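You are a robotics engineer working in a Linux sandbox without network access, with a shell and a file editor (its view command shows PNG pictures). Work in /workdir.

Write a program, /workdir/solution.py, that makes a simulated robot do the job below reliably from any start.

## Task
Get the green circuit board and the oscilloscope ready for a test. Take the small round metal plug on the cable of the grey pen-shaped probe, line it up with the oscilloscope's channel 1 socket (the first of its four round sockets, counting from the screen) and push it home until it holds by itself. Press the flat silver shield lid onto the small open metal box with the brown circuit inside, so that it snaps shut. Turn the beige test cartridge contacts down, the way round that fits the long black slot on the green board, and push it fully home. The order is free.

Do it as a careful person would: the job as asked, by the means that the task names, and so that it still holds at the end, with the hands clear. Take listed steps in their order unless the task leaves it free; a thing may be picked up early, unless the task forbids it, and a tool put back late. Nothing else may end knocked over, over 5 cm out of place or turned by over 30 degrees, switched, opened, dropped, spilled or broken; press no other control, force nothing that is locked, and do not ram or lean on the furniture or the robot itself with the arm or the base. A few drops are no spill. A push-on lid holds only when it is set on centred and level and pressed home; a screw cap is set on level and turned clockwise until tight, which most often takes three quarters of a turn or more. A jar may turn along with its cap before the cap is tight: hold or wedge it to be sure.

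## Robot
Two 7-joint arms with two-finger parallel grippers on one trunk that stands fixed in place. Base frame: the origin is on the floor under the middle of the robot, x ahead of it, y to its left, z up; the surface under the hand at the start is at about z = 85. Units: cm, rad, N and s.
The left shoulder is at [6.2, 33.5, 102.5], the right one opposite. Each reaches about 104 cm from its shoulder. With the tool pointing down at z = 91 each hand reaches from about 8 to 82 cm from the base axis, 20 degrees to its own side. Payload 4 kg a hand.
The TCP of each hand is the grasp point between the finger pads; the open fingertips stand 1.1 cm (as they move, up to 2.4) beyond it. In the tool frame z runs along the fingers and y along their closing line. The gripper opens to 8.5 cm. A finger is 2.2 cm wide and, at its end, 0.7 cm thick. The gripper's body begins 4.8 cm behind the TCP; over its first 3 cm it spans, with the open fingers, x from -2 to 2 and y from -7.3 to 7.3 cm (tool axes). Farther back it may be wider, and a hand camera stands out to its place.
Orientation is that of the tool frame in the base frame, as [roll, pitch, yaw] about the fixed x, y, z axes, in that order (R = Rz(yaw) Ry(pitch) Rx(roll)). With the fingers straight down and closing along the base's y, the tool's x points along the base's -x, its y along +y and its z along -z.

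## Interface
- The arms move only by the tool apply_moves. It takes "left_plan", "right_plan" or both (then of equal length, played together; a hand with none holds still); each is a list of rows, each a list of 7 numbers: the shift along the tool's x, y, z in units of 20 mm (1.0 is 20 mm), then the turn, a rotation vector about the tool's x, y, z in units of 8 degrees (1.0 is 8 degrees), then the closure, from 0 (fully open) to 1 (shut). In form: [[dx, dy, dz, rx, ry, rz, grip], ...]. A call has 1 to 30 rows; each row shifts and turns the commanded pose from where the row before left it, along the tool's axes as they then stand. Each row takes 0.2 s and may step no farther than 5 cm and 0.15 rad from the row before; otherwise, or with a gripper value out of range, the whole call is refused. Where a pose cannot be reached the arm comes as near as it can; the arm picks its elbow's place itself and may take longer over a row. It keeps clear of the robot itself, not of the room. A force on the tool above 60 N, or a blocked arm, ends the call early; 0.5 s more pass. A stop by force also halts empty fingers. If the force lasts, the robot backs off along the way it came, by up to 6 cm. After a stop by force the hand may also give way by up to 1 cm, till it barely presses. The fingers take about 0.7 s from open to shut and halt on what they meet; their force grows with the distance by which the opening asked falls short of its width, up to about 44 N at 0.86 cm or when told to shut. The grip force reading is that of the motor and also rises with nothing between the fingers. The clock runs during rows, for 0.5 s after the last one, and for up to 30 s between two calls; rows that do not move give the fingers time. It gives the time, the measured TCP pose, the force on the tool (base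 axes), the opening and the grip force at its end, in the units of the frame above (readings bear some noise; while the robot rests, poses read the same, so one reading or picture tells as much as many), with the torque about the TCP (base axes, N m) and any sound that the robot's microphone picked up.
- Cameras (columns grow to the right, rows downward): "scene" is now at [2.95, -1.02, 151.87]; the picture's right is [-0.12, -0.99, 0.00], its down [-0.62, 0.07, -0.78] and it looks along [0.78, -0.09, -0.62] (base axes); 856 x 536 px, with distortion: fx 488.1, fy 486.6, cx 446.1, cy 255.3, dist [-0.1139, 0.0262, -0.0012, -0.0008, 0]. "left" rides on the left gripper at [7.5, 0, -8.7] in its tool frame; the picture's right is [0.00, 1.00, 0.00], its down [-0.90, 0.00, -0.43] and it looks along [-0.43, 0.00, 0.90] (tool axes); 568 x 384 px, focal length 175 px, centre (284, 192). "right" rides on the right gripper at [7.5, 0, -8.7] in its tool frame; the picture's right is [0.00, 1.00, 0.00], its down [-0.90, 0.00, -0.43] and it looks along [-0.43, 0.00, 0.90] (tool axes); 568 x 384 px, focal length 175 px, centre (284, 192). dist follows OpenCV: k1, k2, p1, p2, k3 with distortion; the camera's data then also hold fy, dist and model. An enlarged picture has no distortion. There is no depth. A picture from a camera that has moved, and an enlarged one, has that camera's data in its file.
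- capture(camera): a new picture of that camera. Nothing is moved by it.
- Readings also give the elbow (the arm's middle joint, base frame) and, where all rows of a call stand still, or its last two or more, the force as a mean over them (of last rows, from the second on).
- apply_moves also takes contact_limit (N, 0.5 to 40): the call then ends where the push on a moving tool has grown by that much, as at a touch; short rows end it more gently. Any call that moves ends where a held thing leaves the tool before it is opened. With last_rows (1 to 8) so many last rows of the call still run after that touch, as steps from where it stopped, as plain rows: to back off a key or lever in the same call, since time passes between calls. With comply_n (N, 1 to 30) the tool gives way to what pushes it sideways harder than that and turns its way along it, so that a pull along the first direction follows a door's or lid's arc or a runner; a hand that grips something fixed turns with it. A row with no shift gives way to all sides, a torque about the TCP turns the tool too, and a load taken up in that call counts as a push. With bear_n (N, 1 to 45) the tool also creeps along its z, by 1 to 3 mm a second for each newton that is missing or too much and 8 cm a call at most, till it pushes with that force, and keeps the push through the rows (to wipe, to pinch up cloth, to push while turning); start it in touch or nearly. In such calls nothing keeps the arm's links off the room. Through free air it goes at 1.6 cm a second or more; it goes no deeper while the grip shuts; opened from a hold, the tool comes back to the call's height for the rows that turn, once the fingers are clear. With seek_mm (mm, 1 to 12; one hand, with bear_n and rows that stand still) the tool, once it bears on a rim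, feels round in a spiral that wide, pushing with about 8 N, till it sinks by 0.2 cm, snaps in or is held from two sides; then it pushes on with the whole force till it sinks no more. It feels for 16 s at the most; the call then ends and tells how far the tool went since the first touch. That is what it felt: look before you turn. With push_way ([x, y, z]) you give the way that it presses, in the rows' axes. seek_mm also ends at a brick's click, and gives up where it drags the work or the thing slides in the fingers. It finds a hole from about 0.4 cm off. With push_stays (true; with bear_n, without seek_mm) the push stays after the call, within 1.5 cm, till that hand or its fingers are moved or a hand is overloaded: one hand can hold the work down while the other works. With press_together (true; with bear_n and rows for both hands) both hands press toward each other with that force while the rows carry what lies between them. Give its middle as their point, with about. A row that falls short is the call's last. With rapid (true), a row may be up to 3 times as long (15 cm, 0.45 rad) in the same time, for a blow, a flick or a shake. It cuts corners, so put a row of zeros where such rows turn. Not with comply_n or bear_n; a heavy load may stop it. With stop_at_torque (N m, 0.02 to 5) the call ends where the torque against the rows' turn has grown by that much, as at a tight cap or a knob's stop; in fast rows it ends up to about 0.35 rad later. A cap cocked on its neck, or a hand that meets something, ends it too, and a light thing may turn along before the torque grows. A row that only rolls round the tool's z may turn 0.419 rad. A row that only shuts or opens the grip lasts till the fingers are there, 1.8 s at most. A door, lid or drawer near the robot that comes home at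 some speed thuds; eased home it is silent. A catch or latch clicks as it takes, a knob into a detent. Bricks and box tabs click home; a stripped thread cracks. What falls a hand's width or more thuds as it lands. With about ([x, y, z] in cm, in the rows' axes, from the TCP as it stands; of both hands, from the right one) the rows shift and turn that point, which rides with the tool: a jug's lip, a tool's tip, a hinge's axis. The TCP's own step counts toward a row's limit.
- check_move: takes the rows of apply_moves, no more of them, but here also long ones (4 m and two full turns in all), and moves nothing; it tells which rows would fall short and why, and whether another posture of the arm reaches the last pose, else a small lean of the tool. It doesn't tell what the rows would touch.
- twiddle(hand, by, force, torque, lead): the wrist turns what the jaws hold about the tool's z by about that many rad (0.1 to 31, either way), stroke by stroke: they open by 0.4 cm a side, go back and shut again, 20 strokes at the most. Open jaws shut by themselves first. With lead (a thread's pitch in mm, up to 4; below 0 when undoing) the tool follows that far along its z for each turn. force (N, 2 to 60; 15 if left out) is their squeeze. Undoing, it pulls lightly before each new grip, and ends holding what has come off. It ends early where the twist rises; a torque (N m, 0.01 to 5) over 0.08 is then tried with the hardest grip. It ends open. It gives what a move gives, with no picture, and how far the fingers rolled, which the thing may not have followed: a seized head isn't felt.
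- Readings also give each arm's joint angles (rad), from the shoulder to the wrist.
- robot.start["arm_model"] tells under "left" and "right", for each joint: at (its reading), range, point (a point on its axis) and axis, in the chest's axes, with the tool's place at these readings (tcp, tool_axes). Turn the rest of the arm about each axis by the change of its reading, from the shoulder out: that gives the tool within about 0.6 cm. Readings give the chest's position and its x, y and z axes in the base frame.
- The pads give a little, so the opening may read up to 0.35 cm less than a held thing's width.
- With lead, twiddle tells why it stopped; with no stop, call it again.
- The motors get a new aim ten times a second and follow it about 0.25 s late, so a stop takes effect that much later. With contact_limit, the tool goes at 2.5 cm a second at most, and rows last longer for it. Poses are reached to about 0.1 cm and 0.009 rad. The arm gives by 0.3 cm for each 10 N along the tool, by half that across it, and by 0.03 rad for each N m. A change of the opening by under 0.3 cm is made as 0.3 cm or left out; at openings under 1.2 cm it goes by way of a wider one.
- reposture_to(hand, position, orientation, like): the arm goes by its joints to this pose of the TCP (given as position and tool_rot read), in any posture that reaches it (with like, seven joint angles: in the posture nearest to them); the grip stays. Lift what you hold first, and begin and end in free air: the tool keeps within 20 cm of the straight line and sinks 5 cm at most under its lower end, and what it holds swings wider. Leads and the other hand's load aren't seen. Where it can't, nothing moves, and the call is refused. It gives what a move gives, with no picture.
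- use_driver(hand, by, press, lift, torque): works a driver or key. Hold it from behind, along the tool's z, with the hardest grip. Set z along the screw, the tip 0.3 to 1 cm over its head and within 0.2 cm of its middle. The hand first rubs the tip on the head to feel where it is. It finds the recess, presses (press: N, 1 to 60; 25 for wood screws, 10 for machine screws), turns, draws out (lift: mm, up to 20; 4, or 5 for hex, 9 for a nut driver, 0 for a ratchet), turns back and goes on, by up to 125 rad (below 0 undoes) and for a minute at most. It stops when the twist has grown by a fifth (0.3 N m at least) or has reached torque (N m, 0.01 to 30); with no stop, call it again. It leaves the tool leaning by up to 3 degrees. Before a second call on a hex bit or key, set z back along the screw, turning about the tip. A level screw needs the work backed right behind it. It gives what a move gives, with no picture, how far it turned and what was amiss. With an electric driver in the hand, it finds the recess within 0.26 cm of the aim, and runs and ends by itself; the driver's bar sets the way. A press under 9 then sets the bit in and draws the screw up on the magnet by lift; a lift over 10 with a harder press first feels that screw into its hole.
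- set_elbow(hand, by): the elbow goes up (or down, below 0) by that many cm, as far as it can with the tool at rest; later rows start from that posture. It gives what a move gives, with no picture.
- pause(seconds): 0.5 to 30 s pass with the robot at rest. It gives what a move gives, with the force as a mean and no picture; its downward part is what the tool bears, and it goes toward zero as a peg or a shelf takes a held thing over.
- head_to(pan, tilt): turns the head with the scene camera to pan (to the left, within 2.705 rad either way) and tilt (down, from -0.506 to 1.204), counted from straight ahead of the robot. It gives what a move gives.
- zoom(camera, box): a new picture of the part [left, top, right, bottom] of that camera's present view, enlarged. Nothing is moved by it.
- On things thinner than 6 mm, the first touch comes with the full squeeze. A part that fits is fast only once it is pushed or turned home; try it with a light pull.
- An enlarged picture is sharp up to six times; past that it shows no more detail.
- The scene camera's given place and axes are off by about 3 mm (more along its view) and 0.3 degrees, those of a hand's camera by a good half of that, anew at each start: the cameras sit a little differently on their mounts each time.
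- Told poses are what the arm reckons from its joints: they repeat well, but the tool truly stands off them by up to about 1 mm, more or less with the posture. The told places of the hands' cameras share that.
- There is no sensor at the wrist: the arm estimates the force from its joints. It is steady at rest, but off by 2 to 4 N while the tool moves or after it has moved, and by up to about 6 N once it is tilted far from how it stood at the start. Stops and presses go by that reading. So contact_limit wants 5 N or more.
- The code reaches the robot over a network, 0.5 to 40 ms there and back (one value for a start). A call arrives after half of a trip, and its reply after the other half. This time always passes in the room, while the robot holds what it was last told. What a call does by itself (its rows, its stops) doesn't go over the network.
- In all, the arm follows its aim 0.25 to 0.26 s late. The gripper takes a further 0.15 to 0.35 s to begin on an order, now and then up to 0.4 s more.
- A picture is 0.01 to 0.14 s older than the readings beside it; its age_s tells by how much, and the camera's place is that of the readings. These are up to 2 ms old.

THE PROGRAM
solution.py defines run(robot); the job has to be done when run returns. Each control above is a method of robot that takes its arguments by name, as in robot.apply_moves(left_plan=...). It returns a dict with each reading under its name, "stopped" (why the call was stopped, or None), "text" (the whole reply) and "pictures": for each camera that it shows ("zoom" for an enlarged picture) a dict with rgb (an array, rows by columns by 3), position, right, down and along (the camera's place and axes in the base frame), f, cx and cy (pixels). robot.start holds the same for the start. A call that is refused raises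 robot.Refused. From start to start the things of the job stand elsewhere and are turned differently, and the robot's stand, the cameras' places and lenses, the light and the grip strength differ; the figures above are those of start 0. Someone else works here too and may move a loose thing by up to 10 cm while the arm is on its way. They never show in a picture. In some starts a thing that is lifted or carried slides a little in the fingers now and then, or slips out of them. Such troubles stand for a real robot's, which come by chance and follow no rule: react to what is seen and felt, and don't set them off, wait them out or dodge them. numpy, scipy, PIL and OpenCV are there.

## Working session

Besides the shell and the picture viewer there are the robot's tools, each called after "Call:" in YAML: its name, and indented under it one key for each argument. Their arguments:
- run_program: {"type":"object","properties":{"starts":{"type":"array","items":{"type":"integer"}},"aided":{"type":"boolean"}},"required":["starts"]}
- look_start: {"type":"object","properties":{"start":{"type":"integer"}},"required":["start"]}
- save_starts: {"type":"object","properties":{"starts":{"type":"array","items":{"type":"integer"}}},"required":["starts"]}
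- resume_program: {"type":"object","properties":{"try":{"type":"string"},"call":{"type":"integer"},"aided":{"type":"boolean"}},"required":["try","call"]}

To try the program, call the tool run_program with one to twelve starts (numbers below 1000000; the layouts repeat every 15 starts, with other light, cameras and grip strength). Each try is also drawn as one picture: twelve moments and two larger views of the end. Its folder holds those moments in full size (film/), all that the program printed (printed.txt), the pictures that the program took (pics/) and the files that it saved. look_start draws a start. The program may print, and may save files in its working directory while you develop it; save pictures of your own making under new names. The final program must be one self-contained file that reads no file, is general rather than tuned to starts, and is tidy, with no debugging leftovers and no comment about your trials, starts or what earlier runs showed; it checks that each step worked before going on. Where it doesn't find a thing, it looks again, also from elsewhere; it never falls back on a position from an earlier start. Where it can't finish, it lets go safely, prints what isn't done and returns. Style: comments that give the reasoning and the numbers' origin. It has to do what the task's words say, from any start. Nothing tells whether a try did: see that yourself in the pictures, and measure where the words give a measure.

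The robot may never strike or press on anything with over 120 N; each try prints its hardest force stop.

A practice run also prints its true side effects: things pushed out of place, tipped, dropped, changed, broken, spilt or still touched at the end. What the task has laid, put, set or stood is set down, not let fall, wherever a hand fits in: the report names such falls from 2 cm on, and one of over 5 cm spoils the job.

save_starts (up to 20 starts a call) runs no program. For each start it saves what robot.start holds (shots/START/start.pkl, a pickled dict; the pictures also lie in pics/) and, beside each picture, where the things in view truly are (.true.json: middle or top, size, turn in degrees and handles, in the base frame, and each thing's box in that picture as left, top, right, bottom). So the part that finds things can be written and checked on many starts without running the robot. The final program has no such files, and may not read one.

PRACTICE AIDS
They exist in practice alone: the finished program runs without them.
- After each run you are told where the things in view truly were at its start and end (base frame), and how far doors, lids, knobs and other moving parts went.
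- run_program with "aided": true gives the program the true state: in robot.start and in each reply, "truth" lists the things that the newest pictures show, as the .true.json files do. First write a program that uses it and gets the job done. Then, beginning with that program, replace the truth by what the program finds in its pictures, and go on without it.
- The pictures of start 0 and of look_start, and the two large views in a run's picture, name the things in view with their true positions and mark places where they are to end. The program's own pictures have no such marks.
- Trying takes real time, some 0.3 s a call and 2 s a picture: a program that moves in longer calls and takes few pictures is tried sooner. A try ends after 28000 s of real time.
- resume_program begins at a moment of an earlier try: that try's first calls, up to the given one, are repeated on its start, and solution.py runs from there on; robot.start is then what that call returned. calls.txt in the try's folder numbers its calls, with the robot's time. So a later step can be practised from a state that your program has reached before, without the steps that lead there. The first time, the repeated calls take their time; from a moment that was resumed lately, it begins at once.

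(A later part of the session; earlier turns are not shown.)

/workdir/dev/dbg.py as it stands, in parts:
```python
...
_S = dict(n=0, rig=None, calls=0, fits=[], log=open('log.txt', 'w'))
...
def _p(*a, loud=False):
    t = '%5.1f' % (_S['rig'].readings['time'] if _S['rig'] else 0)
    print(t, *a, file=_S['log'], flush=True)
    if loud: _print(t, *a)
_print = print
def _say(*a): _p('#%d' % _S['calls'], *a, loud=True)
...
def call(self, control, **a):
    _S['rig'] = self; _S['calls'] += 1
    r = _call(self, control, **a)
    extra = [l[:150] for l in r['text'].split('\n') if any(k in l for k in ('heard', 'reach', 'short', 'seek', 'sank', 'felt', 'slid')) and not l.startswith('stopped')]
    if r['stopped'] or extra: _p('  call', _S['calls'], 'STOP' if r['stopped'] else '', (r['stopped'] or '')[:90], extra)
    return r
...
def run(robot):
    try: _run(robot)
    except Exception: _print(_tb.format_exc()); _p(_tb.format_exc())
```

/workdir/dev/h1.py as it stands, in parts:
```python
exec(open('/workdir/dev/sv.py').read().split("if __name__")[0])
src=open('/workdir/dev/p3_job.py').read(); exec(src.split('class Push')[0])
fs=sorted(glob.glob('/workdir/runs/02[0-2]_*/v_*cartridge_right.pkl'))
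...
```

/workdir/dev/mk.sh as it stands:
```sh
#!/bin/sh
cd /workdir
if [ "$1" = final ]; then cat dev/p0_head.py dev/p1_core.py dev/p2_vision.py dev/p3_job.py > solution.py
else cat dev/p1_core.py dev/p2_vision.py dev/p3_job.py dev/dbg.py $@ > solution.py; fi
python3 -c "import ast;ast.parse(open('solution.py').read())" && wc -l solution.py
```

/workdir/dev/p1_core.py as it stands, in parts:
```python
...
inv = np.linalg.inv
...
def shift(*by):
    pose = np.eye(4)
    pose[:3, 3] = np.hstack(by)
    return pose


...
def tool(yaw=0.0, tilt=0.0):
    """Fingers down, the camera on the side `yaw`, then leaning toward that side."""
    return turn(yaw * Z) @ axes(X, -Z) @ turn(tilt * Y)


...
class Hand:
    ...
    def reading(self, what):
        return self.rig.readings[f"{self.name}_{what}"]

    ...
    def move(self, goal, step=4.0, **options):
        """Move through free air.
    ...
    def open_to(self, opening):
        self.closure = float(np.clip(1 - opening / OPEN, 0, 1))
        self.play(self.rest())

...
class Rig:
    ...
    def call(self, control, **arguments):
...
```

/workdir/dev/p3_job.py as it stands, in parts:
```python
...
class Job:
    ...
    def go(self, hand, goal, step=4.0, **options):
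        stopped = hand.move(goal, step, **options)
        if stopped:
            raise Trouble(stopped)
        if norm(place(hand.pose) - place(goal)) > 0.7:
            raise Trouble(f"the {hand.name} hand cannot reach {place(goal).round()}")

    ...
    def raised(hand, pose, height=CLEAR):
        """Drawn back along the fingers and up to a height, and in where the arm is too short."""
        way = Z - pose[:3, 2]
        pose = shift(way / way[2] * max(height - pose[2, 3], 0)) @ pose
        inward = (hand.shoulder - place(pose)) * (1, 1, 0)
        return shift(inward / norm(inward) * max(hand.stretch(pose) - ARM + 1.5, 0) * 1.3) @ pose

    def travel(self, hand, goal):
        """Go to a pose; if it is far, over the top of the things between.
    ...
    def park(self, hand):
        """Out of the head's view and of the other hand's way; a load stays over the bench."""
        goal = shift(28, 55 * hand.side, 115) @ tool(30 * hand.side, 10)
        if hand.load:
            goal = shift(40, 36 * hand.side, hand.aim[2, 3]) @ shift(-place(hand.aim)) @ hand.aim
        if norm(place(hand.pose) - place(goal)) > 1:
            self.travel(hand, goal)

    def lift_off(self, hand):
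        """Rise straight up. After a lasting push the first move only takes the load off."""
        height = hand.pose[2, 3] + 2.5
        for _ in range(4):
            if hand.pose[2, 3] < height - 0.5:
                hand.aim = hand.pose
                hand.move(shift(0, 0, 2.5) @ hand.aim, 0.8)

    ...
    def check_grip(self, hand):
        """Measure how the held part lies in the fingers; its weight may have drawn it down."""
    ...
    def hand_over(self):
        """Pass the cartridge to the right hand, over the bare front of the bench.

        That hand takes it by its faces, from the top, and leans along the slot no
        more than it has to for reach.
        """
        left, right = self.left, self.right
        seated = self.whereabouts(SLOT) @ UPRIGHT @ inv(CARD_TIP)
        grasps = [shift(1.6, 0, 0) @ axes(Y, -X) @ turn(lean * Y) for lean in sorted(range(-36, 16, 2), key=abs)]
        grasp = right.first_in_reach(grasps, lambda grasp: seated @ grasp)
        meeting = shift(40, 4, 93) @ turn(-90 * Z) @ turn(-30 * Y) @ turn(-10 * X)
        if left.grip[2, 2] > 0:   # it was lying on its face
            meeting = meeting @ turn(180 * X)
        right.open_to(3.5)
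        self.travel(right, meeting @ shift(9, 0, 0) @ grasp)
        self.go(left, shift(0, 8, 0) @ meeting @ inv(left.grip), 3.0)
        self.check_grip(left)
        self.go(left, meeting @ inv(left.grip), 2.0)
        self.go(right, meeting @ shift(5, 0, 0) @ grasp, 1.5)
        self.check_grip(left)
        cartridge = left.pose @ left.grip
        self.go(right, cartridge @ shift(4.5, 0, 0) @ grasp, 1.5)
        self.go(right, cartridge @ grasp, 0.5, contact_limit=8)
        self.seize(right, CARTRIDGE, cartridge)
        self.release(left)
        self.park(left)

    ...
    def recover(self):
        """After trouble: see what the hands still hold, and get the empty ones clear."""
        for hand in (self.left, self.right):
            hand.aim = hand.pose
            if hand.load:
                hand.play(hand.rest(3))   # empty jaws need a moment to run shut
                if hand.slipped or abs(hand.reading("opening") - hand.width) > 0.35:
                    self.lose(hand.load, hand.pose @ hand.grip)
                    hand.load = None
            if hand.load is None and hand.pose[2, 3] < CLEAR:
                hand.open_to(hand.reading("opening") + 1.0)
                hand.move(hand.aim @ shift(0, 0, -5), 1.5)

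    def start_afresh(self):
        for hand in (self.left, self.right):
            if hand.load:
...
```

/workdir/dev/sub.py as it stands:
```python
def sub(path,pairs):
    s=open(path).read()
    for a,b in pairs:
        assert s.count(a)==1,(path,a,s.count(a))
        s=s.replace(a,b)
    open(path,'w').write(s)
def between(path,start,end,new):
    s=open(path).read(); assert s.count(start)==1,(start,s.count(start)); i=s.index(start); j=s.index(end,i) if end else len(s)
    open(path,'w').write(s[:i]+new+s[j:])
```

```bash
cd /workdir; for s in 70 71 72; do echo == $s; grep -v "push d" runs/024_start$s/log.txt | cut -c1-260 | sed -n 3,42p; done
```

```text
== 70
 27.0 locate socket head [90.5  11.   88.25  0.    1.  ] [0.8]
 31.0 locate plug head [ 71.   -49.    85.73   2.     1.  ] [0.98]
 38.0 locate plug v4 [ 70.7  -49.    85.73   2.     1.  ] [0.88]
 38.0 measure plug v5 [ 70.58 -49.01  85.79  -0.11   0.  ] match [0.88]
 40.8 measure plug v6 [ 70.55 -49.02  85.79  -0.13   0.  ] match [0.94]
 46.0   call 31 STOP stopped in row 8 (right hand): the force on the tool changed by as much as was asked; the  []
 48.3 seize plug call 33 opening 1.48 grip 42.5 F [ 1.7 -1.1  0.7] tcp z 87.30 in tool [-0.68 -0.02  1.89]
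 49.4 grip right plug v7 [-0.01  0.   -0.02] [ 0.07  0.33 -0.04] match 0.94 4 open 1.48
 51.4 #36 STAGED DROP ('plug', 1) [ 56.01 -43.03  97.06]
 53.6 #38 Trouble: staged drop.
 75.0 locate plug head [ 56.83 -41.93  85.73  18.     1.  ] [0.91 0.9  0.89]
 82.3 locate plug v8 [ 47.13 -38.53  85.73 -28.     1.  ] [0.8  0.8  0.79]
 85.0 locate plug v9 None [0.6  0.59 0.58]
 97.9 locate plug head [ 56.73 -41.93  85.73  18.     1.  ] [0.92 0.91 0.9 ]
104.9 locate plug v10 [ 46.53 -39.93  85.73 -30.     1.  ] [0.81 0.81 0.8 ]
107.7 locate plug v11 None [0.57 0.57 0.54]
120.7 locate plug head [ 56.83 -41.93  85.73  18.     1.  ] [0.92 0.91 0.9 ]
127.7 locate plug v12 [ 56.43 -42.03  85.73  26.     1.  ] [0.82 0.81 0.78]
127.7 measure plug v13 [ 56.37 -42.03  85.72  22.52   0.  ] match [0.7  0.67 0.67 0.67]
131.9 measure plug v14 [ 56.52 -41.95  85.94  22.65   0.  ] match [0.7  0.64 0.64 0.48]
138.2   call 104 STOP stopped in row 11 (right hand): the force on the tool changed by as much as was asked; the []
140.2 seize plug call 106 opening 1.48 grip 42.5 F [ 0.3 -0.1 -0.8] tcp z 87.70 in tool [-0.08 -0.04  1.76]
141.4 LAY DOWN plug
149.8   call 111 STOP stopped in row 15 (right hand): the force on the tool changed by as much as was asked; the []
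167.4 locate plug head [ 37.17 -20.21  85.73  94.     1.  ] [0.92 0.91 0.9 ]
177.2 locate plug v15 [ 37.17 -19.91  85.73  92.     1.  ] [0.81 0.77 0.73]
177.2 measure plug v16 [ 37.07 -20.14  85.71  89.98   3.57] match [0.91 0.91 0.91 0.91]
180.5 measure plug v17 [ 37.12 -20.16  85.72  89.87   3.58] match [0.97 0.97 0.97 0.97]
185.4   call 137 STOP stopped in row 4 (right hand): the force on the tool changed by as much as was asked; the  []
187.4 seize plug call 139 opening 1.52 grip 42.9 F [ 0.7 -1.4 -0.5] tcp z 87.35 in tool [-0.81 -0.01  1.94]
188.6 grip right plug v18 [ 0.05 -0.    0.03] [-0.35  0.36  0.2 ] match 1.00 4 open 1.52
195.8   call 144   ['right hand out of reach, approached as far as the arm can: row 3 (row 3: joint 1 at its end (1 is at the shoulder); short by 2.7 cm and 0.0 rad)']
195.8 #144 Trouble: the right hand cannot reach [66.  9. 98.].
197.7   call 146   ['right hand out of reach, approached as far as the arm can: row 1 (row 1: joint 1 at its end (1 is at the shoulder); short by 3.8 cm and 0.0 rad)']
197.7 #146 Trouble: the right hand cannot reach [80. 11. 97.].
199.5   call 148   ['right hand out of reach, approached as far as the arm can: row 1 (row 1: joint 1 at its end (1 is at the shoulder); short by 3.0 cm and 0.0 rad)']
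199.5 #148 Trouble: the right hand cannot reach [80. 11. 97.].
200.6 LAY DOWN plug
206.4   call 152 STOP stopped in row 2 (right hand): the arm was blocked (upper arm on something outside); the c []
207.9   call 153 STOP stopped in row 5 (right hand): the arm was blocked (upper arm on something outside); the c []
== 71
 26.7 locate socket head [90.3  10.9  88.25  0.    1.  ] [0.87]
 30.3 locate plug head [ 70.8  -49.    85.73   2.     1.  ] [0.94]
 36.8 locate plug v4 [ 70.4  -49.    85.73   2.     1.  ] [0.91]
 36.8 measure plug v5 [ 70.6  -48.94  85.59  -0.03   0.  ] match [0.76]
 39.6 measure plug v6 [ 70.53 -48.97  85.65  -0.09   0.  ] match [0.91]
 44.5   call 31 STOP stopped in row 8 (right hand): the force on the tool changed by as much as was asked; the  []
 46.8 seize plug call 33 opening 1.52 grip 29.8 F [-0.4 -0.6  1. ] tcp z 87.24 in tool [-0.7  -0.01  1.96]
 47.9 grip right plug v7 [ 0.01 -0.   -0.01] [ 0.06  0.22 -0.03] match 0.91 4 open 1.52
 52.8 #37 STAGED DROP ('plug', 2) [ 55.06 -15.05  97.05]
 53.9   call 38   ['heard: thud']
 55.0 #39 Trouble: staged drop.
 73.6 locate plug head [  74.5     2.63   87.93 -156.      1.  ] [0.73 0.72 0.75]
 81.1   call 58   ['right hand out of reach, approached as far as the arm can: row 16 (row 16: joint 1 at its end (1 is at the shoulder); short by 1.4 cm and 0.017 rad)']
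 81.1 #58 Trouble: the right hand cannot reach [ 69.   0. 104.].
 82.5   call 60   ['right hand out of reach, approached as far as the arm can: row 1 (row 1: joint 1 at its end (1 is at the shoulder); short by 2.4 cm and 0.017 rad)']
 82.5 #60 Trouble: the right hand cannot reach [70.  1. 97.].
 83.9   call 62   ['right hand out of reach, approached as far as the arm can: row 1 (row 1: joint 1 at its end (1 is at the shoulder); short by 2.3 cm and 0.017 rad)']
 83.9 #62 Trouble: the right hand cannot reach [70.  1. 97.].
 85.3   call 64   ['right hand out of reach, approached as far as the arm can: row 1 (row 1: joint 1 at its end (1 is at the shoulder); short by 2.3 cm and 0.017 rad)']
 85.3 #64 Trouble: the right hand cannot reach [70.  1. 97.].
 86.7   call 66   ['right hand out of reach, approached as far as the arm can: row 1 (row 1: joint 1 at its end (1 is at the shoulder); short by 2.3 cm and 0.017 rad)']
 86.7 #66 Trouble: the right hand cannot reach [70.  1. 97.].
 88.2   call 68   ['right hand out of reach, approached as far as the arm can: row 1 (row 1: joint 1 at its end (1 is at the shoulder); short by 2.3 cm and 0.017 rad)']
 88.2 #68 Trouble: the right hand cannot reach [70.  1. 97.].
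 89.6   call 70   ['right hand out of reach, approached as far as the arm can: row 1 (row 1: joint 1 at its end (1 is at the shoulder); short by 2.9 cm and 0.035 rad)']
 89.6 #70 Trouble: the right hand cannot reach [70.  1. 97.].
 89.6 #70 result False
== 72
 25.1 locate socket head [89.9   6.1  88.25  0.    1.  ] [0.86]
 28.7 locate plug head [ 70.7  -53.7   85.73   2.     1.  ] [0.97]
 35.3 locate plug v3 [ 70.5  -54.1   85.73   2.     1.  ] [0.95]
 35.3 measure plug v4 [ 70.54 -54.06  85.73  -0.24   0.  ] match [0.97]
 38.1 measure plug v5 [ 70.53 -54.02  85.74  -0.2    0.  ] match [1.]
 43.6   call 29 STOP stopped in row 10 (right hand): the force on the tool changed by as much as was asked; the []
 45.8 seize plug call 31 opening 1.48 grip 34.8 F [-1.   2.   1.1] tcp z 87.45 in tool [-0.64 -0.01  1.89]
 46.9 grip right plug v6 [-0.    0.    0.02] [ 0.03  0.03 -0.02] match 0.91 4 open 1.48
 53.7 #36 STAGED DROP ('plug', 3) [66.07  4.1  97.97]
 56.0 #38 Trouble: staged drop.
 75.8 locate plug head [  71.56   13.26   87.93 -162.      1.  ] [0.82 0.82 0.83]
 84.2   call 57   ['right hand out of reach, approached as far as the arm can: row 16 (row 16: joint 1 at its end (1 is at the shoulder); short by 2.2 cm and 0.017 rad)']
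 84.2 #57 Trouble: the right hand cannot reach [ 64.  11. 104.].
 85.7   call 59   ['right hand out of reach, approached as far as the arm can: row 1 (row 1: joint 1 at its end (1 is at the shoulder); short by 3.4 cm and 0.035 rad)']
 85.7 #59 Trouble: the right hand cannot reach [ 64.  11. 104.].
 87.2   call 61   ['right hand out of reach, approached as far as the arm can: row 1 (row 1: joint 1 at its end (1 is at the shoulder); short by 3.4 cm and 0.035 rad)']
 87.2 #61 Trouble: the right hand cannot reach [ 64.  11. 104.].
 88.8   call 63   ['right hand out of reach, approached as far as the arm can: row 1 (row 1: joint 1 at its end (1 is at the shoulder); short by 3.4 cm and 0.035 rad)']
 88.8 #63 Trouble: the right hand cannot reach [ 64.  11. 104.].
 90.3   call 65   ['right hand out of reach, approached as far as the arm can: row 1 (row 1: joint 1 at its end (1 is at the shoulder); short by 3.4 cm and 0.035 rad)']
 90.3 #65 Trouble: the right hand cannot reach [ 64.  11. 104.].
 91.8   call 67   ['right hand out of reach, approached as far as the arm can: row 1 (row 1: joint 1 at its end (1 is at the shoulder); short by 3.4 cm and 0.035 rad)']
 91.8 #67 Trouble: the right hand cannot reach [ 64.  11. 104.].
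 93.3   call 69   ['right hand out of reach, approached as far as the arm can: row 1 (row 1: joint 1 at its end (1 is at the shoulder); short by 3.3 cm and 0.035 rad)']
 93.3 #69 Trouble: the right hand cannot reach [ 64.  11. 104.].
 93.3 #69 result False
```

```bash
cd /workdir; cat > dev/t_post.py <<'E'

def _run(robot):
    job = Job(robot); h = job.right
    def q(tag, h=h): _say(tag, np.degrees(h.reading('joint angles')).round(), np.array(h.reading('elbow')).round())
    q('start'); q('L start', job.left)
    for hand in (job.left, job.right):
        hand.move(shift(38, 35 * hand.side, 112) @ tool(0, 35)); q('calib', hand); job.park(hand); q('park', hand)
    for spot in ((62, -54, 96), (55, -15, 97), (66, 4, 98)):
        try:
            job.travel(h, shift(spot) @ tool(0, 45)); q('at %s' % (spot,))
        except Trouble as t: _say(t); q('stuck')
    job.park(h); q('park')
    try: job.travel(h, shift(66, 9, 98) @ tool(0, 45)); q('far')
    except Trouble as t: _say(t); q('stuck')
    h.aim = h.pose
    job.park(h); q('park')
    like = robot.start['right_joint angles']
    r = job.rig.call('reposture_to', hand='right', position=h.reading('position'), orientation=h.reading('tool_rot'), like=like)
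    _print(r['text'][:600]); q('reset'); h.aim = h.pose
    try: job.travel(h, shift(66, 9, 98) @ tool(0, 45)); q('far')
    except Trouble as t: _say(t); q('stuck')
    job.park(h); q('park')
    h = job.left
    for spot in ((70, 37, 96), (55, 10, 97), (80, 49, 98)):
        job.travel(h, shift(spot) @ tool(0, 20)); q('L at %s' % (spot,), h); job.park(h); q('L park', h)
E
sh dev/mk.sh dev/t_post.py
```

```text
1313 solution.py
```

Call:
run_program:
  starts: [0]

```text
start 0: the program ran to its end; ended at 100 s after 35 calls; force stops 0; side effects: none; picture: runs/025_start0/film.png
truly, at the start (base frame, cm): probe plug middle [71.3, -54.0, 85.7], turned -90.0 degrees; oscilloscope middle [96.7, 7.8, 94.3], turned -90.0 degrees; modulator box middle [64.5, 37.0, 86.4], turned -173.0 degrees; circuit board middle [57.8, 4.2, 86.3], turned -84.0 degrees; scrap tin middle [48.5, -14.0, 87.0], turned -90.0 degrees; reset button middle [48.4, -4.1, 86.7], slid to -0.0 (shut 0.0, open 0.2); board power switch middle [47.0, 10.9, 87.3], slid to 0.0 (shut 0.0, open 0.5)
truly, at the end (base frame, cm): probe plug middle [71.3, -54.0, 85.7], turned -90.0 degrees; oscilloscope middle [96.7, 7.8, 94.3], turned -90.0 degrees; modulator box middle [64.5, 37.0, 86.4], turned -173.0 degrees; circuit board middle [57.8, 4.2, 86.3], turned -84.0 degrees; new carbon filter middle [34.0, -63.8, 85.6], turned 0.0 degrees; pliers middle [58.1, -67.3, 85.8], turned 0.0 degrees; probe cable middle [58.8, -47.8, 85.2]; meter lead middle [56.0, 71.4, 85.4]; flux brush middle [59.8, -61.0, 86.0], turned 0.0 degrees
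truly, parts that move: reset button slides from 0 (shut) to 2 (open) mm: -0 at the start, -0 to -0 on the way, -0 at the end; board power switch slides from 0 (shut) to 5 (open) mm: 0 at the start, 0 to 0 on the way, 0 at the end; auto button slides from 0 (shut) to 2 (open) mm: -0 at the start, -0 to -0 on the way, -0 at the end; volts knob turns from 0 (shut) to 270 (open) degrees: 0 at the start, 0 to 0 on the way, 0 at the end; timebase knob turns from 0 (shut) to 270 (open) degrees: 0 at the start, 0 to 0 on the way, 0 at the end; output button slides from 0 (shut) to 2 (open) mm: -0 at the start, -0 to -0 on the way, -0 at the end; voltage dial turns from 0 (shut) to 270 (open) degrees: 0 at the start, 0 to 0 on the way, 0 at the end; extractor switch turns from 0 (shut) to 24 (open) degrees: -0 at the start, -0 to -0 on the way, -0 at the end
  0.0 #0 start [ 35.  10.  -1.  62.   0. 108. 144.] [ 12. -30. 144.]
  0.0 #0 L start [ 27.   2.  -2.  67.   0. 111. 151.] [  8.  33. 144.]
  5.8 #1 calib [-10. -23.  -1. 120.  -7.  49.  12.] [-11.  31. 141.]
  8.1 #2 park [-22.  -9.  22.  96.   1.  82.  14.] [  0.  31. 144.]
 13.8 #3 calib [  3. -24.   6. 120.   1.  48.   3.] [-11. -35. 141.]
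 16.1 #4 park [ -8. -10.  32.  96.   4.  83.  10.] [ -1. -33. 144.]
 20.0 #6 at (62, -54, 96) [-28.  25.   5. 111. -83.  24. 105.] [ 22. -42. 141.]
 27.3 #9 at (55, -15, 97) [  68.   20.   45.  124.   79.    8. -107.] [ 12. -19. 142.]
 31.8 #12 at (66, 4, 98) [ 53.  38.  16.  83.  41.  32. -74.] [ 22. -12. 135.]
 38.5 #14 park [ 25. -18.  52.  97.  15.  85.  -4.] [ -5. -39. 143.]
 44.5 #16 far [ 53.  42.  10.  73.  41.  39. -74.] [ 24. -11. 134.]
 51.3 #18 park [ 23. -18.  51.  97.  14.  84.  -3.] [ -5. -39. 143.]
time: 56.8
left_position: [28.07, 55.01, 114.9]
left_tool_rot: [3.14, -0.178, 0.52]
left_wrist_force: [-0.8, 0.8, 1.2]
left_wrist_torque: [-0.21, -0.09, -0.19]
left_opening: 8.53
left_grip_force: 0.1
left_joint angles: [-0.38, -0.154, 0.379, 1.674, 0.012, 1.438, 0.239]
left_elbow: [0.01, 31.21, 144.09]
right_position: [27.9, -55.01, 114.77]
right_tool_rot: [-3.14, -0.183, -0.528]
right_wrist_force: [-0.6, -0.9, -1.6]
right_wrist_torque: [0.02, -0.13, 0.06]
right_opening: 8.53
right_grip_force: 0.1
right_joint angles: [-1.466, -0.147, -0.496, 1.663, -0.15, 1.443, 0.447]
right_elbow: [4.71, -26.
 56.8 #19 reset [-84.  -8. -28.  95.  -9.  83.  26.] [  5. -27. 144.]
 62.8 #21 far [-103.  -63. -100.   72.  -54.   45.  -12.] [ 13.   4. 121.]
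 69.7 #23 park [-83.  -8. -28.  94.  -8.  84.  25.] [  5. -27. 144.]
 74.2 #25 L at (70, 37, 96) [-3. 35.  3. 76. -5. 48.  8.] [ 30.  35. 137.]
 79.5 #27 L park [-23.  -9.  21.  96.   1.  83.  14.] [  0.  31. 144.]
 84.3 #29 L at (55, 10, 97) [ 18.  25. -18.  94.  25.  47. -48.] [ 23.  28. 141.]
 89.8 #31 L park [-20.  -9.  23.  96.   1.  83.  13.] [ -0.  31. 144.]
 94.8 #33 L at (80, 49, 98) [-12.  54.   7.  37. -12.  70.  17.] [ 39.  41. 128.]
100.2 #35 L park [-25.  -8.  19.  96.   0.  83.  15.] [  0.  31. 144.]
```

```bash
cd /workdir; grep -l "left the tool" runs/*/log.txt runs/*/printed.txt 2>/dev/null; echo; for f in $(grep -l "left the tool" runs/*/log.txt); do echo == $f; grep -B6 -A3 "left the tool" $f | cut -c1-200; done; echo; grep -c SLID runs/02[0-4]*/log.txt | grep -v ":0"; grep -h SLID runs/*/log.txt | cut -c1-120
```

```text
runs/022_start51/log.txt
runs/022_start56/log.txt
runs/024_start63/log.txt
runs/019_start4/printed.txt
runs/022_start51/printed.txt
runs/022_start56/printed.txt
runs/024_start63/printed.txt

== runs/022_start51/log.txt
 64.8 DONE lid call 50 by sight moved [-0.02  0.01  0.01  0.2   0.14  0.02] match 0.93 at [63.53 26.56 87.57]
 65.5 locate cartridge head [88.3 49.3  0. ] 0.93
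 73.1 locate cartridge v11 [87.8 49.   0. ] 0.93
 73.1 measure cartridge v12 [87.75 48.99 85.88  0.04] match [0.93]
 74.6 measure cartridge v13 [87.76 49.01 85.87  0.03] match [0.98]
 80.0   call 61 STOP stopped in row 10 (left hand): the force on the tool changed by as much as was asked; the  []
 80.8   call 62 STOP stopped in row 3 (left hand): the held thing left the tool; the commanded pose is now the  []
 80.8 #62 Trouble: stopped in row 3 (left hand): the held thing left the tool; the commanded pose is now the measured one.
 85.6 locate cartridge v14 [87.76 49.01  0.  ] 0.92
 85.6 measure cartridge v15 [87.75 48.99 85.91 -0.07] match [0.93]
 87.2 measure cartridge v16 [87.77 49.01 85.88 -0.02] match [0.97]
== runs/022_start56/log.txt
 38.7   call 28 STOP stopped in row 10 (left hand): the force on the tool changed by as much as was asked; the  []
 41.8 seize lid call 30 opening 7.36 grip 22.9 F [0.2 0.7 1.1] tcp z 86.81 in tool [0.01 0.   1.22]
 44.0 grip left lid v6 [ 0.01 -0.    0.  ] [ 0.07 -0.01 -0.15] match 1.00 4 open 7.36
 44.0 locate box head [  52.2   29.8 -168. ] 0.81
 49.5 locate box v7 [  52.3   29.5 -166. ] 0.90
 49.5 measure box v8 [  52.32   29.44   87.37 -166.26] match [0.9]
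 51.5   call 37 STOP stopped in row 6 (left hand): the held thing left the tool; the commanded pose is now the  []
 51.5 #37 Trouble: stopped in row 6 (left hand): the held thing left the tool; the commanded pose is now the measured one.
 61.7 locate lid v9 None 0.00
 75.2 locate lid head None 0.00
 84.6 locate lid head None 0.00
== runs/024_start63/log.txt
138.5 locate lid v13 [37.19 19.96 85.6  90.    1.  ] [1.   0.98 0.92]
138.5 measure lid v14 [ 37.11  19.94  85.28 -90.11   0.  ] match [1. 1. 1. 1.]
142.8 measure lid v15 [ 37.11  19.95  85.29 -90.15   0.  ] match [1. 1. 1. 1.]
148.2   call 103 STOP stopped in row 8 (left hand): the force on the tool changed by as much as was asked; the c []
150.7 seize lid call 105 opening 7.36 grip 20.6 F [ 0.  -0.4  0.1] tcp z 86.52 in tool [-0.    0.03  1.23]
152.9 grip left lid v16 [-0.04  0.    0.02] [-0.18 -0.41  0.13] match 0.68 71 open 7.36
161.1   call 109 STOP stopped in row 6 (left hand): the held thing left the tool; the commanded pose is now the  []
161.1 #109 Trouble: stopped in row 6 (left hand): the held thing left the tool; the commanded pose is now the measured one.
179.9 locate lid head [ 40.43   8.23  87.8  100.     1.  ] [0.95 0.97 0.97]
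190.7 locate lid v17 [ 42.33   9.03  85.6  100.     1.  ] [0.98 0.98 0.93]
192.3 locate lid v18 [ 42.33   9.03  85.6  100.     1.  ] [0.99 0.98 0.92]

runs/021_start34/log.txt:3
runs/021_start43/log.txt:2
runs/022_start49/log.txt:2
runs/022_start51/log.txt:2
runs/022_start52/log.txt:1
runs/022_start56/log.txt:1
runs/022_start57/log.txt:3
runs/024_start68/log.txt:1
185.5 SLID right cartridge v29 [-0.18 -0.   -1.02] [ 0.   -0.06  0.1 ] match 0.48 46 open 1.41
269.0 SLID right cartridge v39 [-0.72 -0.   -0.68] [0.01 0.72 0.01] match 0.56 46 open 1.41
323.7 SLID right cartridge v44 [-0.34 -0.01 -0.49] [ 0.05  3.82 -0.08] match 0.80 46 open 1.41
 95.0 SLID left cartridge v15 [-0.38 -0.    0.19] [-0.03 -0.04  0.14] match 0.89 4 open 7.21
191.1 SLID right plug v29 [-0.12  0.01  0.19] [-0.09  3.45  0.08] match 1.00 4 open 1.49
125.8 SLID right cartridge v20 [ 0.56 -0.02 -0.14] [-0.03  0.8  -0.4 ] match 0.80 4 open 1.41
139.5 SLID right cartridge v21 [-0.56  0.03  0.07] [-0.08  0.93  0.23] match 0.84 4 open 1.41
113.3 SLID left cartridge v19 [-0.49  0.    0.26] [-0.04 -0.28 -0.01] match 0.93 4 open 7.19
134.3 SLID right cartridge v23 [-0.14 -0.01  0.46] [-0.15  0.19  0.  ] match 0.83 4 open 1.39
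 94.7 SLID left cartridge v15 [-0.13 -0.    0.24] [ 0.06  0.67 -0.08] match 0.89 4 open 7.21
242.3 SLID right plug v28 [-0.52  0.01  0.36] [-0.15 -1.93  0.08] match 0.88 4 open 1.48
 98.0 SLID left cartridge v15 [-0.48  0.    0.47] [-0.07  0.3  -0.02] match 0.91 4 open 7.2
122.7 SLID right cartridge v20 [-0.03 -0.02 -0.64] [ -0.13 -23.57  -0.12] match 0.71 71 open 1.4
139.9 SLID right cartridge v21 [0.06 0.05 0.62] [ 0.35 22.88  0.09] match 0.84 71 open 1.4
 58.9 SLID left cartridge v7 [-0.53 -0.    0.82] [ 0.13 -3.61  0.04] match 0.94 4 open 7.2
```

```bash
cd /workdir; ls runs | tr '\n' ' '
```

```text
002_start0 003_start0 004_start0 005_start0 006_start0 007_start0 008_start0 009_start0 010_start0 011_start0 012_start0 013_start0 014_start0 015_start0 016_start0 017_start10 017_start3 017_start4 017_start8 018_start15 018_start16 018_start17 018_start20 018_start21 018_start22 018_start24 018_start26 018_start27 018_start28 018_start29 019_start0 019_start16 019_start4 020_start16 020_start17 020_start19 020_start28 021_start30 021_start31 021_start34 021_start38 021_start40 021_start43 022_start34 022_start47 022_start48 022_start49 022_start50 022_start51 022_start52 022_start54 022_start56 022_start57 022_start58 022_start59 023_start4 024_start60 024_start61 024_start62 024_start63 024_start64 024_start66 024_start67 024_start68 024_start69 024_start70 024_start71 024_start72 025_start0 
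```

```bash
cd /workdir
python3 - <<'E'
exec(open('/workdir/dev/sub.py').read())
sub('/workdir/dev/p3_job.py',[
('''        right.open_to(3.5)
        self.travel(right, meeting @ shift(9, 0, 0) @ grasp)
        self.go(left, shift(0, 8, 0) @ meeting @ inv(left.grip), 3.0)
        self.check_grip(left)
''','''        self.go(left, shift(0, 8, 0) @ meeting @ inv(left.grip), 3.0)
        right.open_to(3.5)
        self.travel(right, meeting @ shift(9, 0, 0) @ grasp)
        self.check_grip(left)
'''),
('''    def lift_off(self, hand):
''','''    def unwind(self, hand):
        """As the upper arm passes the upright, the shoulder may turn over and soon meet its end.

        The arm then goes to a posture with the elbow up, straight ahead of the shoulder.
        """
        if abs(hand.reading("joint angles")[2]) > np.pi / 2:
            hand.move(self.raised(hand, hand.aim), 2.0)
            self.rig.call("reposture_to", hand=hand.name, position=[52, 33.5 * hand.side, 110],
                          orientation=[np.pi, 0, 0], like=[0, 0.35, 0, 1.25, 0, 1.54, 0])
            hand.aim = hand.pose

    def lift_off(self, hand):
'''),
('''                hand.move(hand.aim @ shift(0, 0, -5), 1.5)

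''','''                hand.move(hand.aim @ shift(0, 0, -5), 1.5)
            self.unwind(hand)

'''),
])
sub('/workdir/dev/dbg.py',[
('''    extra = [''','''    for h in ('left', 'right'):
        q = np.degrees(r[h + '_joint angles'])
        if abs(q[2]) > abs(_S.setdefault(h, (0, np.zeros(7)))[1][2]): _S[h] = (_S['calls'], q)
    extra = ['''),
('''    except Exception: _print(_tb.format_exc()); _p(_tb.format_exc())''','''    except Exception: _print(_tb.format_exc()); _p(_tb.format_exc())
    for h in ('left', 'right'): _p('most turned shoulder', h, _S[h][0], _S[h][1].round())'''),
])
E
sh dev/mk.sh
```

```text
1304 solution.py
```

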